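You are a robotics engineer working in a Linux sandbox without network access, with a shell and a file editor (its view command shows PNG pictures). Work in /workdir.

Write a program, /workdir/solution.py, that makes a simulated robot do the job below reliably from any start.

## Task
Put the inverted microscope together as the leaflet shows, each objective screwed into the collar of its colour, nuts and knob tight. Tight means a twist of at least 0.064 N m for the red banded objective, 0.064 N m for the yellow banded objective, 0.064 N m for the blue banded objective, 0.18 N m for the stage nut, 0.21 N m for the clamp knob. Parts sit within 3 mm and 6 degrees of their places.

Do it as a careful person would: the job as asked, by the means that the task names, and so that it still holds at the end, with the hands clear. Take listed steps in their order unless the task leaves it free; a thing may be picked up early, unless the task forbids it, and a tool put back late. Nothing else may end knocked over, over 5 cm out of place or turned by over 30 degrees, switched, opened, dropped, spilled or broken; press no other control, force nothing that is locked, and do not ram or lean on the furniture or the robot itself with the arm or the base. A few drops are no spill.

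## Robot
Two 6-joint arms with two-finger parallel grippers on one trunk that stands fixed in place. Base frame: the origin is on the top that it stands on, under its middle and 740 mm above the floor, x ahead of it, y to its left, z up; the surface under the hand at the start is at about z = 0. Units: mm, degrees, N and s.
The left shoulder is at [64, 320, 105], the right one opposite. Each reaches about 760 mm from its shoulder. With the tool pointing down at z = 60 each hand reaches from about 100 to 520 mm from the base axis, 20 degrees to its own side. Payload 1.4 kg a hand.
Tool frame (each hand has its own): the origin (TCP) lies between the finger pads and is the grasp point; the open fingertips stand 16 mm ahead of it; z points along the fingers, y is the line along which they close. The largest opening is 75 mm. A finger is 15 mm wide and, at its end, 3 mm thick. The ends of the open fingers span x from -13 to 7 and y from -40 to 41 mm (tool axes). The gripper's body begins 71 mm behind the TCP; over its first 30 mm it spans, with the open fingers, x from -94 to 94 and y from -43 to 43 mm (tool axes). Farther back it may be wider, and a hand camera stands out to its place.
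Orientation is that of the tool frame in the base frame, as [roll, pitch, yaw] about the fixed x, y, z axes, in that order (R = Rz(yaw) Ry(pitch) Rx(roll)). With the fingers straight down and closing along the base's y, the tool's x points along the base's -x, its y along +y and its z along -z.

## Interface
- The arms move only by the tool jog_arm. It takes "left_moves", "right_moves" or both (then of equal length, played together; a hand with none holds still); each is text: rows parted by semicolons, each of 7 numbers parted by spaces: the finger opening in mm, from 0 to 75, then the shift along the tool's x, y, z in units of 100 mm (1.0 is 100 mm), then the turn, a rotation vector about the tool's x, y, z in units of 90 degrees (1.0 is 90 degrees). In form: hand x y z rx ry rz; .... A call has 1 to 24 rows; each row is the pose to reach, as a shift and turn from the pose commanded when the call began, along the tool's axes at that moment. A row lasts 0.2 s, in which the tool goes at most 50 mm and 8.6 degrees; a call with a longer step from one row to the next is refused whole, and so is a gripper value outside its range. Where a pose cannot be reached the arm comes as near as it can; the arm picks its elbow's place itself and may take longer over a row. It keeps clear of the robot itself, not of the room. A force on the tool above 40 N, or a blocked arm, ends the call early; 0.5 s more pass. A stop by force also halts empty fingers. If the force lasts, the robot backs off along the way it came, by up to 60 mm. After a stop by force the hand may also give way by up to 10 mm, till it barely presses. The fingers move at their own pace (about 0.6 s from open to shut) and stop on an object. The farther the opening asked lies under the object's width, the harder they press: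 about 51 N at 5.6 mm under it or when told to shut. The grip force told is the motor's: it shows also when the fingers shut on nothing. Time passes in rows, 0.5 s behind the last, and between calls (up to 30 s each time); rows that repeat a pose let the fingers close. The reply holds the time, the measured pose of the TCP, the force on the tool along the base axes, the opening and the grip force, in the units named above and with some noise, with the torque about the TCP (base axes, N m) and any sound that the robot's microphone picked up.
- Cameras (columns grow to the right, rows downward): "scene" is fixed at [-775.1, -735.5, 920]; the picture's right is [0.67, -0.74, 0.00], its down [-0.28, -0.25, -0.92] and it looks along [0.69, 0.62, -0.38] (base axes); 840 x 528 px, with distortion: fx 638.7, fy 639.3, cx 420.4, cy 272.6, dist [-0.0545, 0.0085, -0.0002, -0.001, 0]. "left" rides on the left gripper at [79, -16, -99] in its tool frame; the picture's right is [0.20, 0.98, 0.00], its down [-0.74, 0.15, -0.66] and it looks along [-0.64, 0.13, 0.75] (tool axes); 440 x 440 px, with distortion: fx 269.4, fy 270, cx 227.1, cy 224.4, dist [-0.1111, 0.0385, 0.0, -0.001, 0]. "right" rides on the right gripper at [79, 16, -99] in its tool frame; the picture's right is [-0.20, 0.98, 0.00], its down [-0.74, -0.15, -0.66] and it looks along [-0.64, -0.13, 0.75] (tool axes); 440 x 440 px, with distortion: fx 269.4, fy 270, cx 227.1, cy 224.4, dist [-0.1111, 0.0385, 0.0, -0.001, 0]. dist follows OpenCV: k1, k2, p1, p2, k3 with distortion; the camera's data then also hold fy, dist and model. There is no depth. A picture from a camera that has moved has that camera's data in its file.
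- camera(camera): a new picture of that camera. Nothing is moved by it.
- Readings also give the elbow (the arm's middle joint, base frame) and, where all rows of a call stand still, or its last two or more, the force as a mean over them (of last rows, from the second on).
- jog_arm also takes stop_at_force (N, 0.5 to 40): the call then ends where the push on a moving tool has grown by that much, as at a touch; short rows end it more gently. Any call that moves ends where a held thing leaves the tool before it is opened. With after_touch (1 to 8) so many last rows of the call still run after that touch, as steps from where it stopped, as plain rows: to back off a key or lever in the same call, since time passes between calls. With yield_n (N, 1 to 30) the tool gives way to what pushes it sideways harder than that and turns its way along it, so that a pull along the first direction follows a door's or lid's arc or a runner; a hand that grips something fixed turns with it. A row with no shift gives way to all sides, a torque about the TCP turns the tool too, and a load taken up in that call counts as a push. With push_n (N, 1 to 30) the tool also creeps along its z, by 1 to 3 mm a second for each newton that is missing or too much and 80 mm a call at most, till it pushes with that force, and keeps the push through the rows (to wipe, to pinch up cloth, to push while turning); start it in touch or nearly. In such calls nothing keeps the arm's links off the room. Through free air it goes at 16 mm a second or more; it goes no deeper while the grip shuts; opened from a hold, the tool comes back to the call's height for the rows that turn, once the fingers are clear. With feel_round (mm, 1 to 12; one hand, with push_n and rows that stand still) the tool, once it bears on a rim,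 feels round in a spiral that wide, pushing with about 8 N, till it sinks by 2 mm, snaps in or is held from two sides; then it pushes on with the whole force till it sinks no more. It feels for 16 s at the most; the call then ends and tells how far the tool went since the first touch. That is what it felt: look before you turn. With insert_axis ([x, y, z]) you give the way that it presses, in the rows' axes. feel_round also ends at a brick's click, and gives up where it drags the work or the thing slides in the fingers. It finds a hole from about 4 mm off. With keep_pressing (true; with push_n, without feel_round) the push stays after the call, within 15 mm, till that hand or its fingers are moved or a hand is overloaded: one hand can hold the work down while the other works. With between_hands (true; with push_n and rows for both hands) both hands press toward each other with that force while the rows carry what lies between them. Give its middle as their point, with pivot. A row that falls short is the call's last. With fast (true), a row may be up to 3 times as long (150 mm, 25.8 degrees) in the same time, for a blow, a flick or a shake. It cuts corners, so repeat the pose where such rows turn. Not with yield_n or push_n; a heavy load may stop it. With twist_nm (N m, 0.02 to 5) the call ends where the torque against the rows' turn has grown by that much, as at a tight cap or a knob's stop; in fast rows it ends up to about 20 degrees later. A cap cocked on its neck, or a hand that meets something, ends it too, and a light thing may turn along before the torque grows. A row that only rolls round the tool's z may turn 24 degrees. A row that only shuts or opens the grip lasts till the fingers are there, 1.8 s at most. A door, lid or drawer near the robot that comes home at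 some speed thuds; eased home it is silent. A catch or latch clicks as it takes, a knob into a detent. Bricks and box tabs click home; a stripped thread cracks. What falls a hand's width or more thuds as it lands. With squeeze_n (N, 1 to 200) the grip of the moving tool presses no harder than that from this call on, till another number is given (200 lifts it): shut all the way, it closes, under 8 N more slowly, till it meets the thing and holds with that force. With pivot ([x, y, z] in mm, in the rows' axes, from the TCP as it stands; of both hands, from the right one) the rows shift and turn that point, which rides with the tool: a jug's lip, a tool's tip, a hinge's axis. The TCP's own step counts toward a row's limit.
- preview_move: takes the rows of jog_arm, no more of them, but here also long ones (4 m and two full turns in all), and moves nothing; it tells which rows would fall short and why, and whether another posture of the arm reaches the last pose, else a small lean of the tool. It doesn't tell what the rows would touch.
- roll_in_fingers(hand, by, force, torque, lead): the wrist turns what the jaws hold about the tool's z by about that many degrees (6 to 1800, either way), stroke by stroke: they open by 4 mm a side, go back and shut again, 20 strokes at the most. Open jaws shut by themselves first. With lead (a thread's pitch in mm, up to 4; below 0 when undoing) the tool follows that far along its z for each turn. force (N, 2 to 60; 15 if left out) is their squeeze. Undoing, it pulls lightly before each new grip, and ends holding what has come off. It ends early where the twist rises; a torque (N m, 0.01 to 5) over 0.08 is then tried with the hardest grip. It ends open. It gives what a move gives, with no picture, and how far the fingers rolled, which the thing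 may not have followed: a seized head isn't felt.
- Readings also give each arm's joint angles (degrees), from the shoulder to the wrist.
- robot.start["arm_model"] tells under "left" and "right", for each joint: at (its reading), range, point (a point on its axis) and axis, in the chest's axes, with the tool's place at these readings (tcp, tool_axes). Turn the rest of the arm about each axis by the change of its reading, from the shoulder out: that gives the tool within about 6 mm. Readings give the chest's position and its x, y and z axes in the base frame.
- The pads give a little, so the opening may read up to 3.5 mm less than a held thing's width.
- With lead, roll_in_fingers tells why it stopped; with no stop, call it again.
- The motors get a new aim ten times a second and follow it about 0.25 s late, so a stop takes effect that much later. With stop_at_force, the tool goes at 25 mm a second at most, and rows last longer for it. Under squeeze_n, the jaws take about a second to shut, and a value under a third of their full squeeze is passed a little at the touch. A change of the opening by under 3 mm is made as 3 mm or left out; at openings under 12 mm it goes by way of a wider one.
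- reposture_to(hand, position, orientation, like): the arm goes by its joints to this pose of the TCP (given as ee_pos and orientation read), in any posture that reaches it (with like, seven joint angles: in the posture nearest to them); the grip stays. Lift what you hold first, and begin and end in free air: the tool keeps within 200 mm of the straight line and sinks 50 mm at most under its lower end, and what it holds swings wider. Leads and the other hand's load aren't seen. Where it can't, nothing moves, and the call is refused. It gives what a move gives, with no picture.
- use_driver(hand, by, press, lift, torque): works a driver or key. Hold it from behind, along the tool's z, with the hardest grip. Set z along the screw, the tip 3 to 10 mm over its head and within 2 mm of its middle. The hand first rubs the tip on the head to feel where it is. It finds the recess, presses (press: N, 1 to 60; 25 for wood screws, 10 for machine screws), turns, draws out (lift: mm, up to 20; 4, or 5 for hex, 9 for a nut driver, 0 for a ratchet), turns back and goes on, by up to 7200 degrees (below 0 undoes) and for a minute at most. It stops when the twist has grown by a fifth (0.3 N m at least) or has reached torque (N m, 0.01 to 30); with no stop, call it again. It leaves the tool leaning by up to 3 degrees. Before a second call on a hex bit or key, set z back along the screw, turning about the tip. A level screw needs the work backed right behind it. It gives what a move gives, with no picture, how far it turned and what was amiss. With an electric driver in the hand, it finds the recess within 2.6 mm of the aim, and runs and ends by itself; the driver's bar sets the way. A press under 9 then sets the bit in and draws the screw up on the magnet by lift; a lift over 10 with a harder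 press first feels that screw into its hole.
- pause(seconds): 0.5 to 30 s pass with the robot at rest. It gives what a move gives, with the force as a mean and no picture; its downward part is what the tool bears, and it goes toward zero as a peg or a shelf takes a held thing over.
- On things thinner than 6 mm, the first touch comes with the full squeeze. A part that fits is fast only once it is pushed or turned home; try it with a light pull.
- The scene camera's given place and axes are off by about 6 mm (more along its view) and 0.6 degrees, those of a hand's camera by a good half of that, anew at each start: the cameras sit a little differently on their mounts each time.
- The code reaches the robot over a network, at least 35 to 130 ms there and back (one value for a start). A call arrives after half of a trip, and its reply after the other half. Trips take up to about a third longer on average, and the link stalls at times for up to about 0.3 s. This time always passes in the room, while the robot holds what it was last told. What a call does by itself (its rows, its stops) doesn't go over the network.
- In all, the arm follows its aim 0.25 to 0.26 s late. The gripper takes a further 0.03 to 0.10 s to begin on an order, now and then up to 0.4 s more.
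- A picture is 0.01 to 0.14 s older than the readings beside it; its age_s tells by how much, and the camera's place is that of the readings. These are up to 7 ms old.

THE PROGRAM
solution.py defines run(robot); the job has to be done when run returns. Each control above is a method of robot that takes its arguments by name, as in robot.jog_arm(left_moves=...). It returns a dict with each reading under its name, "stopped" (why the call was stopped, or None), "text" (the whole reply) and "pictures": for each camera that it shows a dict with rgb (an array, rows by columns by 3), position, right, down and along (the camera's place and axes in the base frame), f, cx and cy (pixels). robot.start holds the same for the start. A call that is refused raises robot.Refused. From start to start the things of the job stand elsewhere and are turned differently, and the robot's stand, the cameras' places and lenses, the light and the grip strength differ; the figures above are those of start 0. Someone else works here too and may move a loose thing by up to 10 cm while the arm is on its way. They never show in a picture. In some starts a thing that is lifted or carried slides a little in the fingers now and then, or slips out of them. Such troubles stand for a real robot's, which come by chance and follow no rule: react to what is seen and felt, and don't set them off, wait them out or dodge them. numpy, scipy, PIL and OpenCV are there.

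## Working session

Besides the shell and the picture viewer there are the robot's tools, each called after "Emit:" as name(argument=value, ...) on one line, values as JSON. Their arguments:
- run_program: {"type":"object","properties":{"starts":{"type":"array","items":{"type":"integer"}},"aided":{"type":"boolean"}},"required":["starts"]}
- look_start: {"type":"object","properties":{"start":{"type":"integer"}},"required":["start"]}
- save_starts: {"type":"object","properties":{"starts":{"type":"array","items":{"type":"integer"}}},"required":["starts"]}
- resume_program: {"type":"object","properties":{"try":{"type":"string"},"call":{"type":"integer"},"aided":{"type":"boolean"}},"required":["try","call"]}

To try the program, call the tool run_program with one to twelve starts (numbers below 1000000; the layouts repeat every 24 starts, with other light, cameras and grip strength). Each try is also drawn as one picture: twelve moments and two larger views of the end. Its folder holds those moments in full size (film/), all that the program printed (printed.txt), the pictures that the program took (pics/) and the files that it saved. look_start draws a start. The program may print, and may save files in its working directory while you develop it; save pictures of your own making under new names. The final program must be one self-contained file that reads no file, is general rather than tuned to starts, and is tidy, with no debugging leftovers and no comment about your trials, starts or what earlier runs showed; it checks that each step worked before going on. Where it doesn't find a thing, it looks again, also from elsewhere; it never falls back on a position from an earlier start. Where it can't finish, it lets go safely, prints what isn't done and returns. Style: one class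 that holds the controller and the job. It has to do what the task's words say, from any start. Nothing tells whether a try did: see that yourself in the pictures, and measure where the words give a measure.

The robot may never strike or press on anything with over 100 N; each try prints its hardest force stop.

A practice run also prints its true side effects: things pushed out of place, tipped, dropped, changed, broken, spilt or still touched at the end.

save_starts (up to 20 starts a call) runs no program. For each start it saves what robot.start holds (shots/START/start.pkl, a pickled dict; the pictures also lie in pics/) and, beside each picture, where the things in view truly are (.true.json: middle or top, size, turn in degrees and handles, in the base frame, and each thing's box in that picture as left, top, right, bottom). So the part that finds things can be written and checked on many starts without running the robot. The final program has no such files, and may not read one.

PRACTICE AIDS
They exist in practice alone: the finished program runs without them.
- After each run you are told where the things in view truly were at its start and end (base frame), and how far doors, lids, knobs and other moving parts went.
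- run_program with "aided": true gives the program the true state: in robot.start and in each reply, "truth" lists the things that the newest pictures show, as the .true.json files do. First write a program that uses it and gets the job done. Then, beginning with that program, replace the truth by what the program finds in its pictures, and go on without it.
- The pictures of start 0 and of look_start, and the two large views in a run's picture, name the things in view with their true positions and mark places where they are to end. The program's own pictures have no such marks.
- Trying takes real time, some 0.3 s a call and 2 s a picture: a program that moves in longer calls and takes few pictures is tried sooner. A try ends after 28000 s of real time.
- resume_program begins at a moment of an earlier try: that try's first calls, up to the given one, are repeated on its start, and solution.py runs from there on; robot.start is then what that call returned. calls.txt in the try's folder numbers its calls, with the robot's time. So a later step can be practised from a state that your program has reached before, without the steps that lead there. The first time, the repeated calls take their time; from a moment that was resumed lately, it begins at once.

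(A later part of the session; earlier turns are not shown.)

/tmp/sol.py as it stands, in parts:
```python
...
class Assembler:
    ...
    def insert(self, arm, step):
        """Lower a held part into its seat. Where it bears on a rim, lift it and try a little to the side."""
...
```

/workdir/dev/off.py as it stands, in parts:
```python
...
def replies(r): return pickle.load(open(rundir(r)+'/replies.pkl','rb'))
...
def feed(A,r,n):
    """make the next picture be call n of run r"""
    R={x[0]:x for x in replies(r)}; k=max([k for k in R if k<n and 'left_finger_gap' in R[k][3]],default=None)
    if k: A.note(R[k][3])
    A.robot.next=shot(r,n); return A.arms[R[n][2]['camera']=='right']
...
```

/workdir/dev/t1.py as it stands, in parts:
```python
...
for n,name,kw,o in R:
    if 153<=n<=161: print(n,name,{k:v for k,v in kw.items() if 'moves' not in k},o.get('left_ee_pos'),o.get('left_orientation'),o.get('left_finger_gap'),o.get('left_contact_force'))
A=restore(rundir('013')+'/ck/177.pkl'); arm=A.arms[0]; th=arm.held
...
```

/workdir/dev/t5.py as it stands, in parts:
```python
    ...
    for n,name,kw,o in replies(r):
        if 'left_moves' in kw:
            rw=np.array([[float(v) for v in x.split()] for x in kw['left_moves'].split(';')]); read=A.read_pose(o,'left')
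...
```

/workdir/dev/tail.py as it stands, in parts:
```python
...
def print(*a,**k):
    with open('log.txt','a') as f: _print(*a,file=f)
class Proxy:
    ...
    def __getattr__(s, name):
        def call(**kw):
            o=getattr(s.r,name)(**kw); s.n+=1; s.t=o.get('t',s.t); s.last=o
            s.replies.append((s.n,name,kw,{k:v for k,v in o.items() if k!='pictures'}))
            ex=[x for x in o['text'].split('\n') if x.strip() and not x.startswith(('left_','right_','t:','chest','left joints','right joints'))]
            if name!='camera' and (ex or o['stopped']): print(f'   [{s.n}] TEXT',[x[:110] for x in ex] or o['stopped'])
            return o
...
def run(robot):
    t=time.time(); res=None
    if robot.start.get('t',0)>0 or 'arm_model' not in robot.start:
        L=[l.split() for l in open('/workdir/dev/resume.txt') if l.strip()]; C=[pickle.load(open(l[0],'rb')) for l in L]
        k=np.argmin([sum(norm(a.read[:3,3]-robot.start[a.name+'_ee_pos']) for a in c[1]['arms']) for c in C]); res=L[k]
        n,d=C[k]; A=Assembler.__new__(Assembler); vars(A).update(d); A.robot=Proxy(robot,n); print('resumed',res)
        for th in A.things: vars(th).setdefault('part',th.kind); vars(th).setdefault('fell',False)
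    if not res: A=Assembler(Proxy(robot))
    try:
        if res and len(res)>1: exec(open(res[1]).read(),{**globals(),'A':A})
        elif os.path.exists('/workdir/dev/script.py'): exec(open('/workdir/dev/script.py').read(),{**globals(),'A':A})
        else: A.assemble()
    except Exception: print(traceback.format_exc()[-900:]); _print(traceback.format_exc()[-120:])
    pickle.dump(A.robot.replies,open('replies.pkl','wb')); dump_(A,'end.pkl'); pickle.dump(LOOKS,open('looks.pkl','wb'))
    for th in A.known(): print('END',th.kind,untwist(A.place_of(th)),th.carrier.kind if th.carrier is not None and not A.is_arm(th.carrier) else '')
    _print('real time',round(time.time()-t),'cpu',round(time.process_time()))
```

Emit:
run_program(starts=[0,1,2,6,7,8])

```text
start 0: the program ran to its end; ended at 364 s after 174 calls; force stops 0; side effects: none; picture: runs/033_start0/film.png
truly, at the start (base frame, mm): microscope stand middle [330.0, 290.0, 66.0], turned -82.0 degrees; nosepiece middle [195.0, 531.0, 13.0], turned -90.0 degrees; stage plate middle [195.0, 22.0, 5.0], turned -100.0 degrees; dish ring middle [379.0, 525.0, 9.0], turned -89.0 degrees; culture dish middle [370.0, -114.0, 7.0], turned -116.0 degrees; lamp pillar middle [320.0, -25.0, 91.0], turned -54.0 degrees; lamp arm middle [468.0, -80.0, 11.0], turned -101.0 degrees; condenser middle [492.0, 531.0, 24.0], turned -72.0 degrees; light filter middle [197.0, -142.0, 7.0], turned -65.0 degrees; lamp housing middle [477.0, 617.0, 25.0], turned -86.0 degrees; eyepiece middle [267.0, 634.0, 27.0], turned -112.0 degrees; eyecup middle [380.0, 619.0, 10.0], turned -108.0 degrees; eyepiece middle [536.0, 681.0, 27.0], turned -124.0 degrees; eyecup middle [424.0, 692.0, 10.0], turned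 -65.0 degrees; red banded objective middle [107.0, 511.0, 17.0], turned -103.0 degrees; yellow banded objective middle [216.0, 670.0, 20.0], turned -78.0 degrees
truly, at the end (base frame, mm): microscope stand middle [330.0, 290.0, 66.0], turned -82.0 degrees; nosepiece middle [195.0, 531.0, 13.0], turned -90.0 degrees; stage plate middle [147.0, 62.0, 5.0], turned -102.0 degrees; dish ring middle [379.0, 525.0, 9.0], turned -89.0 degrees; culture dish middle [370.0, -114.0, 7.0], turned -116.0 degrees; lamp pillar middle [320.0, -25.0, 91.0], turned -54.0 degrees; lamp arm middle [468.0, -80.0, 11.0], turned -101.0 degrees; condenser middle [492.0, 531.0, 24.0], turned -72.0 degrees; light filter middle [78.0, -28.0, 7.0], turned -75.0 degrees; lamp housing middle [477.0, 617.0, 25.0], turned -86.0 degrees; eyepiece middle [210.0, 598.0, 15.0], turned 76.0 degrees; eyecup middle [-83.0, 405.0, 10.0], turned -141.0 degrees; eyepiece middle [536.0, 681.0, 27.0], turned -124.0 degrees; eyecup middle [424.0, 692.0, 10.0], turned -65.0 degrees; red banded objective middle [107.0, 511.0, 17.0], turned -103.0 degrees; yellow banded objective middle [216.0, 670.0, 20.0], turned -77.0 degrees
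real time 498 cpu 80

start 1: the program ran to its end; ended at 197 s after 97 calls; force stops 0; side effects: none; picture: runs/033_start1/film.png
truly, at the start (base frame, mm): microscope stand middle [336.0, 305.0, 66.0], turned -79.0 degrees; nosepiece middle [139.0, 532.0, 13.0], turned -116.0 degrees; stage plate middle [223.0, 2.0, 5.0], turned -76.0 degrees; dish ring middle [330.0, 556.0, 9.0], turned -88.0 degrees; culture dish middle [313.0, -176.0, 7.0], turned -77.0 degrees; lamp pillar middle [368.0, -62.0, 91.0], turned -91.0 degrees; lamp arm middle [450.0, -73.0, 11.0], turned -84.0 degrees; condenser middle [445.0, 525.0, 24.0], turned -90.0 degrees; light filter middle [93.0, -78.0, 7.0], turned -92.0 degrees; lamp housing middle [447.0, 596.0, 25.0], turned -104.0 degrees; eyepiece middle [234.0, 592.0, 27.0], turned -98.0 degrees; eyecup middle [303.0, 633.0, 10.0], turned -117.0 degrees; eyepiece middle [535.0, 581.0, 27.0], turned -86.0 degrees; eyecup middle [386.0, 727.0, 10.0], turned -119.0 degrees; red banded objective middle [250.0, 499.0, 17.0], turned -114.0 degrees; yellow banded objective middle [150.0, 633.0, 20.0], turned -118.0 degrees
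truly, at the end (base frame, mm): microscope stand middle [336.0, 305.0, 66.0], turned -79.0 degrees; nosepiece middle [139.0, 532.0, 13.0], turned -116.0 degrees; stage plate middle [223.0, 2.0, 5.0], turned -76.0 degrees; lamp pillar middle [368.0, -62.0, 91.0], turned -91.0 degrees; lamp arm middle [450.0, -73.0, 11.0], turned -84.0 degrees; condenser middle [445.0, 525.0, 24.0], turned -90.0 degrees; light filter middle [93.0, -78.0, 7.0], turned -92.0 degrees; lamp housing middle [447.0, 596.0, 25.0], turned -104.0 degrees; eyecup middle [303.0, 633.0, 10.0], turned -117.0 degrees; eyepiece middle [535.0, 581.0, 27.0], turned -86.0 degrees; eyecup middle [386.0, 727.0, 10.0], turned -119.0 degrees; red banded objective middle [250.0, 499.0, 17.0], turned -114.0 degrees; yellow banded objective middle [149.0, 632.0, 20.0], turned -119.0 degrees; blue banded objective middle [197.0, 723.0, 11.0], turned 171.0 degrees; stage nut middle [385.0, 33.0, 7.0], turned -96.0 degrees; stage nut middle [416.0, 78.0, 7.0], turned -100.0 degrees
real time 287 cpu 51

start 2: the program ran to its end; ended at 587 s after 249 calls; force stops 1, the hardest at 42 N; side effects: none; picture: runs/033_start2/film.png
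truly, at the start (base frame, mm): microscope stand middle [308.0, 295.0, 66.0], turned -74.0 degrees; nosepiece middle [220.0, 548.0, 13.0], turned -81.0 degrees; stage plate middle [211.0, 1.0, 5.0], turned -75.0 degrees; culture dish middle [205.0, -155.0, 7.0], turned -83.0 degrees; lamp pillar middle [380.0, -172.0, 91.0], turned -114.0 degrees; lamp arm middle [457.0, -85.0, 11.0], turned -100.0 degrees; condenser middle [442.0, 538.0, 24.0], turned -110.0 degrees; light filter middle [341.0, -39.0, 7.0], turned -109.0 degrees; lamp housing middle [494.0, 618.0, 25.0], turned -119.0 degrees; eyepiece middle [322.0, 606.0, 27.0], turned -129.0 degrees; eyecup middle [424.0, 605.0, 10.0], turned -98.0 degrees; eyepiece middle [461.0, 693.0, 27.0], turned -99.0 degrees; eyecup middle [349.0, 680.0, 10.0], turned -115.0 degrees; red banded objective middle [273.0, 658.0, 17.0], turned -84.0 degrees; yellow banded objective middle [270.0, 699.0, 20.0], turned -100.0 degrees; blue banded objective middle [136.0, 570.0, 23.0], turned -57.0 degrees
truly, at the end (base frame, mm): microscope stand middle [308.0, 295.0, 66.0], turned -74.0 degrees; nosepiece middle [220.0, 548.0, 13.0], turned -81.0 degrees; stage plate middle [211.0, 1.0, 5.0], turned -75.0 degrees; culture dish middle [205.0, -155.0, 7.0], turned -83.0 degrees; lamp pillar middle [380.0, -172.0, 91.0], turned -114.0 degrees; lamp arm middle [457.0, -85.0, 11.0], turned -100.0 degrees; condenser middle [34.0, 524.0, 18.0], turned 77.0 degrees; light filter middle [348.0, 90.0, 16.0], turned 109.0 degrees; lamp housing middle [152.0, 492.0, 25.0], turned 93.0 degrees; eyepiece middle [322.0, 606.0, 27.0], turned -129.0 degrees; eyepiece middle [461.0, 693.0, 27.0], turned -99.0 degrees; eyecup middle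 [349.0, 680.0, 10.0], turned -115.0 degrees; red banded objective middle [273.0, 658.0, 17.0], turned -84.0 degrees; yellow banded objective middle [270.0, 699.0, 20.0], turned -100.0 degrees; blue banded objective middle [136.0, 570.0, 23.0], turned -57.0 degrees; stage nut middle [335.0, 33.0, 7.0], turned -87.0 degrees
real time 815 cpu 179

start 6: the program ran to its end; ended at 484 s after 188 calls; force stops 3, the hardest at 48 N; side effects: rack was pushed out of place; picture: runs/033_start6/film.png
truly, at the start (base frame, mm): microscope stand middle [251.0, 290.0, 66.0], turned -94.0 degrees; nosepiece middle [171.0, 545.0, 13.0], turned -94.0 degrees; stage plate middle [185.0, 8.0, 5.0], turned -101.0 degrees; dish ring middle [356.0, 545.0, 9.0], turned -77.0 degrees; culture dish middle [279.0, -126.0, 7.0], turned -107.0 degrees; lamp pillar middle [347.0, -177.0, 91.0], turned -94.0 degrees; lamp arm middle [440.0, -57.0, 11.0], turned -126.0 degrees; condenser middle [405.0, 453.0, 24.0], turned -84.0 degrees; light filter middle [220.0, -157.0, 7.0], turned -64.0 degrees; lamp housing middle [512.0, 549.0, 25.0], turned -115.0 degrees; eyepiece middle [289.0, 545.0, 27.0], turned -101.0 degrees; eyecup middle [389.0, 629.0, 10.0], turned -55.0 degrees; eyepiece middle [346.0, 756.0, 27.0], turned -126.0 degrees; eyecup middle [266.0, 720.0, 10.0], turned -96.0 degrees; red banded objective middle [258.0, 594.0, 17.0], turned -103.0 degrees; yellow banded objective middle [235.0, 664.0, 20.0], turned -85.0 degrees
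truly, at the end (base frame, mm): microscope stand middle [251.0, 290.0, 66.0], turned -94.0 degrees; nosepiece middle [172.0, 545.0, 13.0], turned -94.0 degrees; stage plate middle [185.0, 8.0, 5.0], turned -101.0 degrees; culture dish middle [279.0, -126.0, 7.0], turned -107.0 degrees; lamp arm middle [440.0, -57.0, 11.0], turned -126.0 degrees; condenser middle [405.0, 453.0, 24.0], turned -84.0 degrees; light filter middle [220.0, -157.0, 7.0], turned -64.0 degrees; eyecup middle [70.0, 650.0, 18.0], turned 52.0 degrees; eyepiece middle [346.0, 756.0, 27.0], turned -126.0 degrees; eyecup middle [266.0, 720.0, 10.0], turned -96.0 degrees; red banded objective middle [258.0, 594.0, 17.0], turned -103.0 degrees; yellow banded objective middle [135.0, 672.0, 20.0], turned -105.0 degrees; blue banded objective middle [91.0, 608.0, 23.0], turned -114.0 degrees; stage nut middle [382.0, 192.0, 7.0], turned -93.0 degrees; stage nut middle [456.0, 144.0, 7.0], turned -123.0 degrees; clamp knob middle [320.0, 656.0, 8.0], turned -90.0 degrees
real time 789 cpu 142

start 7: the program ran to its end; ended at 362 s after 147 calls; force stops 0; side effects: none; picture: runs/033_start7/film.png
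truly, at the start (base frame, mm): microscope stand middle [252.0, 293.0, 66.0], turned -83.0 degrees; stage plate middle [229.0, 3.0, 5.0], turned -90.0 degrees; culture dish middle [291.0, -140.0, 7.0], turned -119.0 degrees; lamp pillar middle [385.0, -33.0, 91.0], turned -81.0 degrees; lamp arm middle [470.0, -64.0, 11.0], turned -99.0 degrees; condenser middle [422.0, 436.0, 24.0], turned -73.0 degrees; light filter middle [160.0, -150.0, 7.0], turned -78.0 degrees; lamp housing middle [482.0, 572.0, 25.0], turned -97.0 degrees; eyepiece middle [260.0, 627.0, 27.0], turned -89.0 degrees; eyecup middle [319.0, 645.0, 10.0], turned -74.0 degrees; eyepiece middle [556.0, 631.0, 27.0], turned -98.0 degrees; eyecup middle [317.0, 713.0, 10.0], turned -75.0 degrees; red banded objective middle [144.0, 502.0, 17.0], turned -92.0 degrees; yellow banded objective middle [141.0, 566.0, 20.0], turned -58.0 degrees; blue banded objective middle [130.0, 628.0, 23.0], turned -110.0 degrees; stage nut middle [441.0, 186.0, 7.0], turned -77.0 degrees
truly, at the end (base frame, mm): microscope stand middle [252.0, 293.0, 66.0], turned -83.0 degrees; nosepiece middle [233.0, 533.0, 13.0], turned -69.0 degrees; stage plate middle [229.0, 3.0, 5.0], turned -90.0 degrees; dish ring middle [366.0, 531.0, 9.0], turned -75.0 degrees; culture dish middle [291.0, -140.0, 7.0], turned -119.0 degrees; lamp pillar middle [162.0, 746.0, 91.0], turned 18.0 degrees; lamp arm middle [470.0, -64.0, 11.0], turned -99.0 degrees; condenser middle [422.0, 436.0, 24.0], turned -73.0 degrees; light filter middle [160.0, -150.0, 7.0], turned -78.0 degrees; lamp housing middle [482.0, 572.0, 25.0], turned -97.0 degrees; eyepiece middle [260.0, 627.0, 27.0], turned -89.0 degrees; eyecup middle [319.0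, 645.0, 10.0], turned -74.0 degrees; eyepiece middle [556.0, 631.0, 27.0], turned -98.0 degrees; eyecup middle [317.0, 713.0, 10.0], turned -75.0 degrees; red banded objective middle [158.0, 502.0, 17.0], turned 32.0 degrees; yellow banded objective middle [141.0, 566.0, 20.0], turned -58.0 degrees
real time 519 cpu 98

start 8: the program ran to its end; ended at 486 s after 188 calls; force stops 0; side effects: none; picture: runs/033_start8/film.png
truly, at the start (base frame, mm): microscope stand middle [297.0, 300.0, 66.0], turned -113.0 degrees; nosepiece middle [202.0, 541.0, 13.0], turned -91.0 degrees; stage plate middle [222.0, -8.0, 5.0], turned -97.0 degrees; dish ring middle [366.0, 530.0, 9.0], turned -89.0 degrees; culture dish middle [332.0, -176.0, 7.0], turned -72.0 degrees; lamp pillar middle [342.0, -39.0, 91.0], turned -83.0 degrees; lamp arm middle [422.0, -104.0, 11.0], turned -100.0 degrees; condenser middle [509.0, 469.0, 24.0], turned -77.0 degrees; light filter middle [160.0, -156.0, 7.0], turned -66.0 degrees; lamp housing middle [509.0, 579.0, 25.0], turned -122.0 degrees; eyepiece middle [288.0, 580.0, 27.0], turned -54.0 degrees; eyecup middle [375.0, 631.0, 10.0], turned -91.0 degrees; eyecup middle [382.0, 692.0, 10.0], turned -86.0 degrees; red banded objective middle [222.0, 616.0, 17.0], turned -65.0 degrees; yellow banded objective middle [223.0, 679.0, 20.0], turned -52.0 degrees; blue banded objective middle [227.0, 728.0, 23.0], turned -59.0 degrees
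truly, at the end (base frame, mm): microscope stand middle [297.0, 300.0, 66.0], turned -113.0 degrees; nosepiece middle [202.0, 541.0, 13.0], turned -91.0 degrees; stage plate middle [222.0, -8.0, 5.0], turned -97.0 degrees; culture dish middle [332.0, -176.0, 7.0], turned -72.0 degrees; lamp pillar middle [342.0, -39.0, 91.0], turned -83.0 degrees; lamp arm middle [422.0, -104.0, 11.0], turned -100.0 degrees; condenser middle [509.0, 469.0, 24.0], turned -77.0 degrees; light filter middle [160.0, -156.0, 7.0], turned -66.0 degrees; lamp housing middle [479.0, 541.0, 25.0], turned -145.0 degrees; eyepiece middle [288.0, 580.0, 27.0], turned -54.0 degrees; eyecup middle [375.0, 631.0, 10.0], turned -91.0 degrees; eyepiece middle [174.0, 652.0, 27.0], turned -129.0 degrees; eyecup middle [382.0, 692.0, 10.0], turned -86.0 degrees; red banded objective middle [222.0, 616.0, 17.0], turned -65.0 degrees; yellow banded objective middle [223.0, 679.0, 20.0], turned -52.0 degrees; blue banded objective middle [227.0, 728.0, 23.0], turned -59.0 degrees
real time 717 cpu 172
```

```bash
cd /workdir; for s in 0 1 2; do echo "## $s"; awk '/CK survey/{f=1} f' runs/033_start$s/log.txt | grep -E "===|TROUBLE|FOUND|laid|tipped|relay|gripped|TEXT|Error|inspected" | cut -c1-135; done
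```

```text
## 0
[29 89s] === case eyecup on its side
[35 104s] gripped 20.8 38 [ 0.87 -0.01 -0.05 -0.16  0.13  0.13] 6.9
[35 104s] CK TROUBLE the fingers missed the eyecup
[38 108s] laid at eyecup [381.6  621.69  -0.02  -0.04   0.04   9.2 ]
[40 112s] FOUND eyecup upside down 0.75 [312.31 611.34   0.01] ['eyecup upside down 0.75']
[46 131s] gripped 17.9 32.8 [-0.36  0.12 -0.19  0.36  0.    0.14] 8.4
[46 131s] CK TROUBLE the fingers missed the eyecup upside down
[55 147s] gripped 17.9 32.8 [-0.53  1.25 -0.76 -0.31  0.31 -0.43] 8.6
[55 147s] CK TROUBLE the fingers missed the eyecup upside down
[65 166s] gripped 17.9 32.8 [ 0.1   0.23 -0.67 -0.49  0.11 -0.15] 8.6
[65 166s] CK TROUBLE the fingers missed the eyecup upside down
[75 184s] gripped 17.9 32.8 [ 1.58 -0.34 -0.6   0.25  0.26  0.25] 8.1
[75 184s] CK TROUBLE the fingers missed the eyecup upside down
[75 184s] CK === result eyecup on its side False
[78 189s] === case light filter upside down
   [79] TEXT ['heard: thud']
[95 229s] gripped 31.0 31.6 [-1.38 -0.31  0.36 -0.06 -0.42 -0.24] 18.5
[107 252s] inspected [ 7.54  0.32  0.08  0.    0.   -1.53] 0.69
[107 252s] CK laid light filter on its side
[107 252s] relay [161.15 -94.6    0.     0.     0.   -44.78] inf 25.06
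[113 266s] gripped 31.0 31.6 [ 0.25 -0.   -0.97  0.26  0.09  0.09] 19.3
[124 284s] inspected [-1.38  2.66 -0.02 -0.    0.03 -0.26] 0.66
[124 284s] CK light filter on its side relayed
[130 298s] gripped 30.7 31.6 [-0.5  -0.76 -0.42 -0.14 -0.43 -0.26] 19.6
[132 300s] FOUND stage plate 0.76 [149.66  61.91  78.22] []
[132 300s] CK TROUBLE there is no place to put the light filter upside down down
[134 307s] CK TROUBLE there is no place to put the light filter upside down down
[136 311s] CK TROUBLE there is no place to put the light filter upside down down
[136 311s] laid at light filter upside down [162.68 -88.51 138.25  93.92 -79.57 123.04]
[136 311s] CK TROUBLE the light filter upside down is not where it was
[138 314s] CK TROUBLE the light filter upside down is not where it was
[140 316s] CK TROUBLE the light filter upside down is not where it was
[142 319s] CK TROUBLE the light filter upside down is not where it was
[142 319s] CK === result light filter upside down False
[144 322s] CK TROUBLE the light filter upside down is not where it was
[146 325s] CK TROUBLE the light filter upside down is not where it was
[146 325s] === case lamp pillar on its edge
[146 325s] CK TROUBLE the light filter upside down is not where it was
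   [148] TEXT ['heard: thud']
[148 328s] CK TROUBLE the light filter upside down is not where it was
[150 331s] CK TROUBLE the light filter upside down is not where it was
[150 331s] laid at lamp pillar [321.89 -24.37  -0.05  -0.05  -0.06 126.17]
[150 331s] CK TROUBLE the light filter upside down is not where it was
[152 334s] CK TROUBLE the light filter upside down is not where it was
[154 336s] CK TROUBLE the light filter upside down is not where it was
[156 339s] CK TROUBLE the light filter upside down is not where it was
[156 339s] CK === result lamp pillar on its edge False
[158 342s] CK TROUBLE the light filter upside down is not where it was
[160 345s] CK TROUBLE the light filter upside down is not where it was
[160 345s] CK TROUBLE the light filter upside down is not where it was
[162 348s] CK TROUBLE the light filter upside down is not where it was
[164 350s] CK TROUBLE the light filter upside down is not where it was
[166 353s] CK TROUBLE the light filter upside down is not where it was
[168 356s] CK TROUBLE the light filter upside down is not where it was
[170 359s] CK TROUBLE the light filter upside down is not where it was
[172 361s] CK TROUBLE the light filter upside down is not where it was
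[174 364s] CK TROUBLE the light filter upside down is not where it was
## 1
[32 97s] === case blue objective on its side
[39 110s] gripped 21.2 22.5 [-0.12  0.01 -0.97  0.21 -0.18  0.01] 58.2
[41 112s] CK TROUBLE there is no place to put the blue objective on its side down
[43 116s] CK TROUBLE there is no place to put the blue objective on its side down
[45 120s] CK TROUBLE there is no place to put the blue objective on its side down
[45 120s] laid at blue objective on its side [202.29 706.71 150.9   78.67  64.71 -76.56]
[45 120s] CK TROUBLE the blue objective on its side is not where it was
[47 123s] CK TROUBLE the blue objective on its side is not where it was
[49 126s] CK TROUBLE the blue objective on its side is not where it was
[51 130s] CK TROUBLE the blue objective on its side is not where it was
[51 130s] CK === result blue objective on its side False
[53 133s] CK TROUBLE the blue objective on its side is not where it was
[55 136s] CK TROUBLE the blue objective on its side is not where it was
[55 136s] === case clamp knob upside down
[55 136s] CK TROUBLE the blue objective on its side is not where it was
   [57] TEXT ['heard: thud']
[57 141s] CK TROUBLE the blue objective on its side is not where it was
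[59 144s] CK TROUBLE the blue objective on its side is not where it was
[59 144s] laid at clamp knob [329.51 699.85  -0.03  -0.02  -0.01   1.74]
[59 144s] CK TROUBLE the blue objective on its side is not where it was
[61 147s] CK TROUBLE the blue objective on its side is not where it was
[63 149s] CK TROUBLE the blue objective on its side is not where it was
[65 152s] CK TROUBLE the blue objective on its side is not where it was
[65 152s] CK === result clamp knob upside down False
[67 155s] CK TROUBLE the blue objective on its side is not where it was
[69 158s] CK TROUBLE the blue objective on its side is not where it was
[69 158s] === case condenser on its side
[69 158s] CK TROUBLE the blue objective on its side is not where it was
[71 161s] CK TROUBLE the blue objective on its side is not where it was
[73 164s] CK TROUBLE the blue objective on its side is not where it was
[73 164s] laid at condenser [453.69 525.34   0.    -0.07  -0.05 -17.4 ]
[73 164s] CK TROUBLE the blue objective on its side is not where it was
[75 166s] CK TROUBLE the blue objective on its side is not where it was
[77 169s] CK TROUBLE the blue objective on its side is not where it was
[79 172s] CK TROUBLE the blue objective on its side is not where it was
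[79 172s] CK === result condenser on its side False
[81 175s] CK TROUBLE the blue objective on its side is not where it was
[83 177s] CK TROUBLE the blue objective on its side is not where it was
[83 177s] CK TROUBLE the blue objective on its side is not where it was
[85 180s] CK TROUBLE the blue objective on its side is not where it was
[87 183s] CK TROUBLE the blue objective on its side is not where it was
[89 186s] CK TROUBLE the blue objective on its side is not where it was
[91 189s] CK TROUBLE the blue objective on its side is not where it was
[93 191s] CK TROUBLE the blue objective on its side is not where it was
[95 194s] CK TROUBLE the blue objective on its side is not where it was
[97 197s] CK TROUBLE the blue objective on its side is not where it was
## 2
[21 66s] === case condenser upside down
[28 81s] gripped 39.2 39.7 [ 0.04  0.37 -0.46 -0.46  0.27 -0.11] 54.1
[41 104s] inspected [ 2.12 -2.86  0.04 -0.   -0.03  0.96] 0.82
[41 104s] CK laid condenser on its side
[41 104s] relay [212.88 138.97   0.     0.     0.   161.7 ] inf 11.95
[47 116s] gripped 39.2 39.7 [ 1.31  1.   -1.2  -0.1   0.11  0.11] 54.1
[60 144s] inspected [-0.95  3.2   0.03 -0.   -0.22 -2.01] 0.87
[60 144s] CK condenser on its side relayed
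[66 156s] gripped 28.6 29.5 [ 0.3   0.56 -0.28  0.1   0.33 -0.06] 53.9
[80 190s] inspected False 0.27
[84 200s] inspected False 0.29
[87 206s] inspected False 0.27
[87 206s] CK TROUBLE the condenser upside down has left its seat
[98 240s] FOUND condenser on its side 0.6 [ 270.15    8.1  -166.31] ['condenser on its side 0.60', 'condenser on its side 0.52']
[98 240s] relay [101.42 510.47   0.     0.     0.     9.96] inf 12.07
[100 249s] CK TROUBLE the condenser upside down is not where it was
[110 284s] FOUND condenser upside down 0.58 [171.44 479.54  -0.02] ['condenser upside down 0.58']
   [115] TEXT ["stopped in row 8 (left hand): the force on the tool changed by as much as was asked (hand on the robot's body)"]
[115 301s] CK TROUBLE the fingers met something beside the condenser upside down
   [121] TEXT ["left hand out of reach, approached as far as the arm can: row 6 (row 6: the arm would meet the robot's body; s"]
[121 312s] CK TROUBLE the arm could not follow its path
[132 335s] gripped 28.6 29.5 [ 0.62  1.5  -0.28 -0.06 -0.13 -0.04] 53.9
[134 337s] CK TROUBLE there is no place to put the condenser on its side down
[134 337s] CK === result condenser upside down False
[136 341s] CK TROUBLE there is no place to put the condenser on its side down
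[138 345s] CK TROUBLE there is no place to put the condenser on its side down
[138 345s] === case lamp housing upside down
   [139] TEXT ['heard: thud']
[147 366s] gripped 48.9 49.5 [-1.83  0.41 -1.05 -0.02 -0.35 -0.11] 54.3
[160 390s] inspected [ 2.68  2.36  0.07  0.   -0.11 -0.16] 0.67
[160 390s] CK laid lamp housing on its side
[160 390s] relay [403.29 489.4    0.     0.     0.   -87.53] inf 12.98
[166 402s] gripped 48.6 49.5 [ 0.44  0.48 -1.56  0.28  0.12  0.03] 53.8
[178 421s] inspected [-0.77  1.02  0.06  0.   -0.03 -0.02] 0.62
[178 421s] CK lamp housing on its side relayed
[184 433s] gripped 48.9 49.5 [ 0.34  0.33 -1.79 -0.03  0.12  0.02] 53.6
   [191] TEXT ['stopped in row 3 (left hand): the force on the tool changed by as much as was asked; the commanded pose now li']
   [193] TEXT ['stops so far: 1, the hardest at 42 N', 'stopped in row 12 (left hand): the force on the tool passed its limit at 42 N (
   [194] TEXT ['stops so far: 1, the hardest at 42 N']
   [195] TEXT ['stops so far: 1, the hardest at 42 N']
   [196] TEXT ['stops so far: 1, the hardest at 42 N']
[197 458s] inspected [-9.72  4.63  0.01  0.   -0.01 -0.  ] 0.53
[197 458s] CK laid lamp housing upside down
[197 458s] laid at lamp housing upside down [ 140.75  494.41    0.01   -0.01   -0.01 -168.36]
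   [198] TEXT ['stops so far: 1, the hardest at 42 N']
[199 462s] FOUND lamp housing upside down 0.66 [140.78 494.5   -0.01] ['lamp housing 0.46', 'lamp housing upside down 0.66']
[199 462s] CK TROUBLE there is no grip for the lamp housing upside down
   [200] TEXT ['stops so far: 1, the hardest at 42 N']
   [201] TEXT ['stops so far: 1, the hardest at 42 N']
[201 474s] CK TROUBLE there is no grip for the lamp housing upside down
   [202] TEXT ['stops so far: 1, the hardest at 42 N']
   [203] TEXT ['stops so far: 1, the hardest at 42 N']
[203 482s] CK TROUBLE there is no grip for the lamp housing upside down
   [204] TEXT ['stops so far: 1, the hardest at 42 N']
   [205] TEXT ['stops so far: 1, the hardest at 42 N']
[205 489s] CK TROUBLE there is no grip for the lamp housing upside down
[205 489s] CK === result lamp housing upside down False
   [206] TEXT ['stops so far: 1, the hardest at 42 N']
   [207] TEXT ['stops so far: 1, the hardest at 42 N']
[207 498s] === case light filter on its side
   [208] TEXT ['stops so far: 1, the hardest at 42 N']
   [209] TEXT ['stops so far: 1, the hardest at 42 N']
   [210] TEXT ['stops so far: 1, the hardest at 42 N']
   [212] TEXT ['stops so far: 1, the hardest at 42 N']
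   [214] TEXT ['stops so far: 1, the hardest at 42 N']
   [215] TEXT ['stops so far: 1, the hardest at 42 N']
   [216] TEXT ['stops so far: 1, the hardest at 42 N']
[216 520s] gripped 31.1 31.6 [-0.11 -0.25 -0.47  0.11  0.06  0.14] 15.6
   [217] TEXT ['stops so far: 1, the hardest at 42 N']
   [219] TEXT ['stops so far: 1, the hardest at 42 N']
   [220] TEXT ['stops so far: 1, the hardest at 42 N']
   [221] TEXT ['stops so far: 1, the hardest at 42 N']
   [223] TEXT ['stops so far: 1, the hardest at 42 N']
   [225] TEXT ["left hand out of reach, approached as far as the arm can: row 4 (row 4: the arm would meet the robot's body; s", 'stops
[225 541s] CK TROUBLE the arm could not follow its path
   [226] TEXT ['stops so far: 1, the hardest at 42 N']
   [227] TEXT ['stops so far: 1, the hardest at 42 N']
   [228] TEXT ['stops so far: 1, the hardest at 42 N']
   [230] TEXT ['stops so far: 1, the hardest at 42 N']
   [232] TEXT ['stops so far: 1, the hardest at 42 N']
   [233] TEXT ['stops so far: 1, the hardest at 42 N']
   [234] TEXT ['stops so far: 1, the hardest at 42 N']
   [235] TEXT ['stops so far: 1, the hardest at 42 N']
[237 557s] inspected [-5.06  6.05 -0.01 -0.   -0.07 -0.51] 0.45
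[237 557s] laid at light filter on its side [335.2   91.92  -0.01   0.01  -0.07  20.13]
   [238] TEXT ['stops so far: 1, the hardest at 42 N']
[239 564s] FOUND light filter on its side 0.74 [ 343.52   95.18 -161.83] ['light filter on its side 0.74', 'light filter on its side 0.
[239 564s] CK TROUBLE there is no grip for the light filter on its side
   [240] TEXT ['stops so far: 1, the hardest at 42 N']
   [241] TEXT ['stops so far: 1, the hardest at 42 N']
[241 569s] CK TROUBLE there is no grip for the light filter on its side
   [242] TEXT ['stops so far: 1, the hardest at 42 N']
   [243] TEXT ['stops so far: 1, the hardest at 42 N']
[243 573s] CK TROUBLE there is no grip for the light filter on its side
   [244] TEXT ['stops so far: 1, the hardest at 42 N']
   [245] TEXT ['stops so far: 1, the hardest at 42 N']
[245 576s] CK TROUBLE there is no grip for the light filter on its side
[245 576s] CK === result light filter on its side False
   [246] TEXT ['stops so far: 1, the hardest at 42 N']
   [247] TEXT ['stops so far: 1, the hardest at 42 N']
   [248] TEXT ['stops so far: 1, the hardest at 42 N']
   [249] TEXT ['stops so far: 1, the hardest at 42 N']
```

```bash
cd /workdir; sed -i "s/if x.strip() and not x.startswith(('left_','right_',/if x.strip() and not x.startswith(('stops so far','left_','right_',/" dev/tail.py; for s in 6 7 8; do echo "## $s"; awk '/CK survey/{f=1} f' runs/033_start$s/log.txt | grep -E "===|TROUBLE|FOUND|tipped|relay |gripped|stopped in|reach|thud|Error|inspected" | sed 's/^ *\[\([0-9]*\)[ 0-9s]*\]/\1/' | awk '{k=$0; sub(/^[0-9]+/,"",k); if(k!=p) print; p=k}' | cut -c1-115; done
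```

```text
## 6
29 === case yellow objective on its side
37 gripped 21.5 22.5 [-0.16  0.15 -0.83  0.21  0.18  0.04] 51.0
50 inspected [ 9.93  7.67  0.01  0.01  0.02 -2.71] 0.66
52 FOUND yellow objective on its side 0.73 [213.59 697.15  -8.27] ['yellow objective on its side 0.73', 'yellow obj
58 gripped 21.5 22.5 [-1.06 -0.35  0.4  -0.08 -0.34  0.13] 51.2
71 inspected [-2.7  -2.1  -0.11 -0.02 -0.01 -0.  ] 0.69
71 CK yellow objective tipped
71 CK === result yellow objective on its side True
74 === case eyecup upside down
81 gripped 23.0 38 [-1.75  0.85 -1.83 -0.11  0.    0.02] 6.1
81 CK TROUBLE the fingers missed the eyecup
89 FOUND eyecup on its side 0.56 [126.04  88.75 -10.09] ['eyecup on its side 0.56']
89 relay [ 321.32  -18.97    0.     -0.     -0.   -115.73] inf 12.86
95 CK TROUBLE the eyecup upside down is not where it was
110 FOUND eyecup on its side 0.58 [  45.08 -516.25   -6.75] ['eyecup 0.47', 'eyecup on its side 0.58']
114 FOUND eyecup on its side 0.56 [ 144.16 -718.41   -7.18] ['eyecup on its side 0.53', 'eyecup on its side 0.56']
126 TEXT ['stops so far: 1, the hardest at 48 N', 'stopped in row 13 (right hand): the force on the tool passed its
126 CK TROUBLE the arm met something on its way
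139 TEXT ['stops so far: 2, the hardest at 48 N', 'stopped in row 24 (right hand): the force on the tool passed its
139 CK TROUBLE the arm met something on its way
153 TEXT ['stops so far: 3, the hardest at 48 N', 'stopped in row 9 (right hand): the force on the tool passed its 
153 CK TROUBLE the arm met something on its way
153 CK === result eyecup upside down False
155 === case stage nut on its side
158 TEXT ['heard: thud', 'stops so far: 3, the hardest at 48 N']
164 gripped 24.1 26 [ 0.49 -0.65 -1.61  0.09 -0.21 -0.12] 51.5
178 FOUND stage nut 0.73 [453.14 143.72  -0.  ] []
178 inspected [ 28.74 -13.94  -0.     0.    -0.     0.  ] 0.15
182 FOUND stage nut 0.75 [453.31 143.43   0.  ] []
183 inspected [ 28.63 -14.19  -0.01   0.02   0.01   0.  ] 0.77
185 FOUND stage nut 0.76 [453.28 143.47  -0.  ] ['stage nut 0.76', 'stage nut 0.78', 'stage nut on its side 0.59', 
185 CK === result stage nut on its side True
## 7
29 === case red objective on its side
37 gripped 21.0 22.5 [ 0.05 -0.64  0.11 -0.1   0.15 -0.15] 58.2
50 FOUND red objective 0.59 [149.73 500.17  -0.  ] []
50 inspected [24.6   3.28  0.    0.01 -0.01  0.  ] 0.15
53 inspected [24.63  3.38  0.03  0.05  0.03 -0.  ] 0.61
66 FOUND red objective 0.7 [149.95 500.07   0.  ] ['red objective 0.70']
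66 CK === result red objective on its side True
68 === case stage nut upside down
75 gripped 24.3 26 [ 1.44 -0.27  0.07 -0.27  0.21 -0.41] 58.1
88 inspected [25.33  6.14 -2.91 -1.37 21.56 -4.48] 0.52
88 relay [391.57 370.16   0.     0.     0.   -89.36] inf 12.32
91 CK TROUBLE the stage nut on its side is not where it was
96 FOUND stage nut 0.76 [394.06 140.29   0.  ] ['stage nut 0.76', 'stage nut on its side 0.51', 'stage nut on its s
96 CK === result stage nut upside down True
98 === case lamp pillar on its side
105 gripped 31.8 32 [ 0.77  0.93 -0.18 -0.2   0.2  -0.17] 58.9
119 inspected [ 5.18 -4.58 -0.03 -0.01  0.13  4.13] 0.76
122 FOUND lamp pillar on its side 0.6 [136.32 751.72  24.65] ['lamp pillar on its side 0.53', 'lamp pillar on its s
129 gripped 31.8 32 [-1.66  0.29 -0.54 -0.07  0.04  0.14] 57.7
142 inspected [-3.07  4.33 -0.   -0.1   0.01 -0.05] 0.78
142 CK lamp pillar tipped
142 CK === result lamp pillar on its side True
## 8
38 === case eyepiece on its side
46 gripped 28.8 29.7 [ 1.39 -0.21 -0.06  0.18  0.35  0.02] 56.8
59 inspected [-7.17  3.46 -0.06 -0.   -0.03  0.01] 0.6
61 FOUND eyepiece on its side 0.63 [141.82 761.73  11.06] ['eyepiece on its side 0.63']
67 gripped 28.5 29.7 [ 0.08  0.45 -0.56 -0.27  0.13  0.06] 57.2
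79 inspected [-3.85  2.29 -0.01  0.05  0.03 -0.  ] 0.75
79 CK eyepiece tipped
79 CK === result eyepiece on its side True
82 === case dish ring upside down
89 gripped 56.0 58 [-0.66  0.4  -0.86  0.01 -0.   -0.05] 56.8
103 inspected [-7.01  2.39  0.01  0.    0.    5.2 ] 0.3
106 inspected False 0.37
109 FOUND dish ring 0.55 [ -8.37 786.54   0.  ] []
110 inspected [-361.88  159.09    0.1     0.03    0.05   -0.  ] 0.52
112 CK TROUBLE the dish ring is not where it was
126 FOUND dish ring on its side 0.56 [ 423.81 -492.93 -144.  ] ['dish ring 0.51', 'dish ring 0.47', 'dish ring on i
126 CK TROUBLE there is no grip for the dish ring on its side
130 relay [ 234.38 -140.11    0.      0.      0.    116.82] inf 24.34
137 CK TROUBLE the dish ring upside down is not where it was
142 FOUND dish ring 0.58 [361.46 919.35   0.01] ['dish ring 0.58']
142 CK === result dish ring upside down True
144 === case lamp housing on its side
151 gripped 49.0 49.5 [-0.99 -0.14 -0.67 -0.26 -0.02  0.  ] 56.8
163 inspected [ 4.5  -1.05 -0.03  0.   -0.05  1.3 ] 0.6
166 FOUND lamp housing on its side 0.74 [417.4  484.68 -54.44] ['lamp housing on its side 0.74', 'lamp housing on i
171 gripped 48.6 49.5 [-1.86  0.45  1.57  0.15 -0.22  0.35] 56.8
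184 inspected [-4.86 -0.16  0.05  0.02 -0.03  0.  ] 0.78
184 CK lamp housing tipped
184 CK === result lamp housing on its side True
```

```bash
cd /workdir; sed -n '/=== case red obj/,/inspected/p' runs/033_start7/log.txt | cut -c1-150; python3 dev/ov.py 033_start7 39 42 44 50 s=0.42 cols=4 2>&1 | tail -1; cat dev/ov.py
```

```text
[29 92s] === case red objective on its side
[29 92s] plan red objective left cost 11.6 pitch 45 width 22.5 [ 91. -31. 155.  28. -36.  51.]
[29 92s] travel left [[-70.  23.  84.  63. -37.  76.] [-48.   7.  91.  62. -36.  67.] [ 26. -32. 114.  48. -20.  29.] [ 91. -35. 141.  45. -36.  50.]]
[33 105s] look left 573/696 s10 nosepiece65 red64 yellow76 blue82 ring67 knob77 housing68 eyepiece67 eyepiece75 eyecup77 eyecup78
[35 111s] look left 371/443 s4 nosepiece66 red68 yellow77 blue76 ring73 knob68 housing72 eyepiece72
[37 114s] gripped 21.0 22.5 [ 0.05 -0.64  0.11 -0.1   0.15 -0.15] 58.2
[39 116s] look left 560/657 s7 nosepiece67 red71 yellow74 blue79 ring67 knob77 housing69 eyepiece75 eyepiece81 eyecup70
[39 116s] in hand [-0.5  -0.12 -0.12  0.45 -0.6  -0.45] 21.0 [-0.4 -0.5 -2.6]
[39 116s] travel left [[ 91. -35. 142.  44. -36.  51.] [ 94. -22. 133.  46. -40. -15.] [111.  15. 131.  58. -36. -51.]] 3 [ 22.88 -28.98] 20
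[42 127s] look left 341/398 s9 nosepiece74 red~66 yellow61
[42 127s] CK red objective on its side brought
[44 130s] look left 318/377 s1 nosepiece72 red~67 yellow64
[44 130s] lined [ 0.13  1.57 12.01 -0.18 -0.42  0.36]
[49 138s] slip red objective on its side [-2.83 -2.31  0.    0.   -0.    2.56] 1.24
[49 138s] far red objective on its side 0.09 0.21 0.02 0.04 [21.81  1.4   0.    0.   -0.   -1.6 ]
[49 138s] look left 0/0 s0 red~14
[50 138s] far red objective on its side 0.11 0.32 0.02 0.07 [22.53  0.91  0.27  0.01 -1.09  7.32]
[50 138s] look left 0/0 s0 red~15
[50 138s] forget red objective on its side
[50 138s] FOUND red objective 0.59 [149.73 500.17  -0.  ] []
[50 138s] inspected [24.6   3.28  0.    0.01 -0.01  0.  ] 0.15
import sys,glob,cv2,numpy as np
# ov.py RUN n1 n2 ... [crop=x0,y0,x1,y1] [cols=2] [s=scale] [raw=1]
a=[x for x in sys.argv[1:] if '=' not in x]; o=dict(x.split('=') for x in sys.argv[1:] if '=' in x)
d=sorted(glob.glob('/workdir/runs/'+(a[0] if a[0]!='L' else '')+'*'))[-1]
c=[int(v) for v in o.get('crop','0,0,880,800').split(',')]; s=float(o.get('s',.8)); cols=int(o.get('cols',2)); ims=[]
for n in a[1:]:
    if n.endswith('r'):
        from off import picfile; f=picfile(d.split('/')[-1],int(n[:-1])); im=cv2.imread(f).astype('float32')
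        im=cv2.resize((np.clip(im/np.percentile(im[:250],95)*.85,0,1)**.8*255).astype('uint8'),None,fx=2,fy=2,interpolation=cv2.INTER_CUBIC)[:800][::-1,::-1]
    else: im=cv2.imread(f'{d}/ov/{int(n):04d}.jpg')
    im=cv2.resize(np.ascontiguousarray(im[c[1]:c[3],c[0]:c[2]]),None,fx=s,fy=s,interpolation=cv2.INTER_AREA if s<1 else cv2.INTER_CUBIC); cv2.putText(im,n,(3,14),0,.5,(0,255,255)); ims.append(im)
while len(ims)%cols: ims.append(0*ims[0])
cv2.imwrite('/workdir/v/a.png',np.vstack([np.hstack(ims[i:i+cols]) for i in range(0,len(ims),cols)]))
```

```bash
cd /workdir; python3 dev/ov.py 033_start7 42 44 49 s=0.7 cols=3 crop=180,150,680,600; python3 - <<'E'
import sys; sys.path.insert(0,'/workdir/dev')
from off import *
for x in replies('033_start7'):
    if 42<x[0]<50 and x[1]!='camera': print(x[0],x[2].get('left_moves','')[-52:],x[3]['left_ee_pos'],x[3]['left_finger_gap'],x[3]['left_contact_force'],x[3]['stopped'])
E
```

```text
43 00 -0.06231 0.02519 0.04916 0.00622 0.00340 -0.02133 [113.0, 508.4, 27.3] 21.0 [1.0, 0.7, 7.3] None
45 0 -0.08394 0.01240 0.08771 -0.00054 -0.00218 0.00243 [114.5, 507.2, 24.9] 21.0 [-6.9, 9.2, 33.8] None
46 0 0.08415 0.00040 -0.07888 -0.00222 0.01885 -0.01709 [114.1, 508.4, 28.6] 21.0 [-4.4, 3.2, 15.7] None
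47 00 0.00000 0.00000 -0.00000 0.00000 0.00000 -0.00000 [114.4, 511.9, 29.7] 31.5 [-6.8, 8.0, 19.4] None
48 00 0.20727 -0.04750 -0.21508 0.01357 0.00585 0.00359 [115.1, 511.3, 53.1] 32.1 [0.1, -0.1, -1.7] None
```

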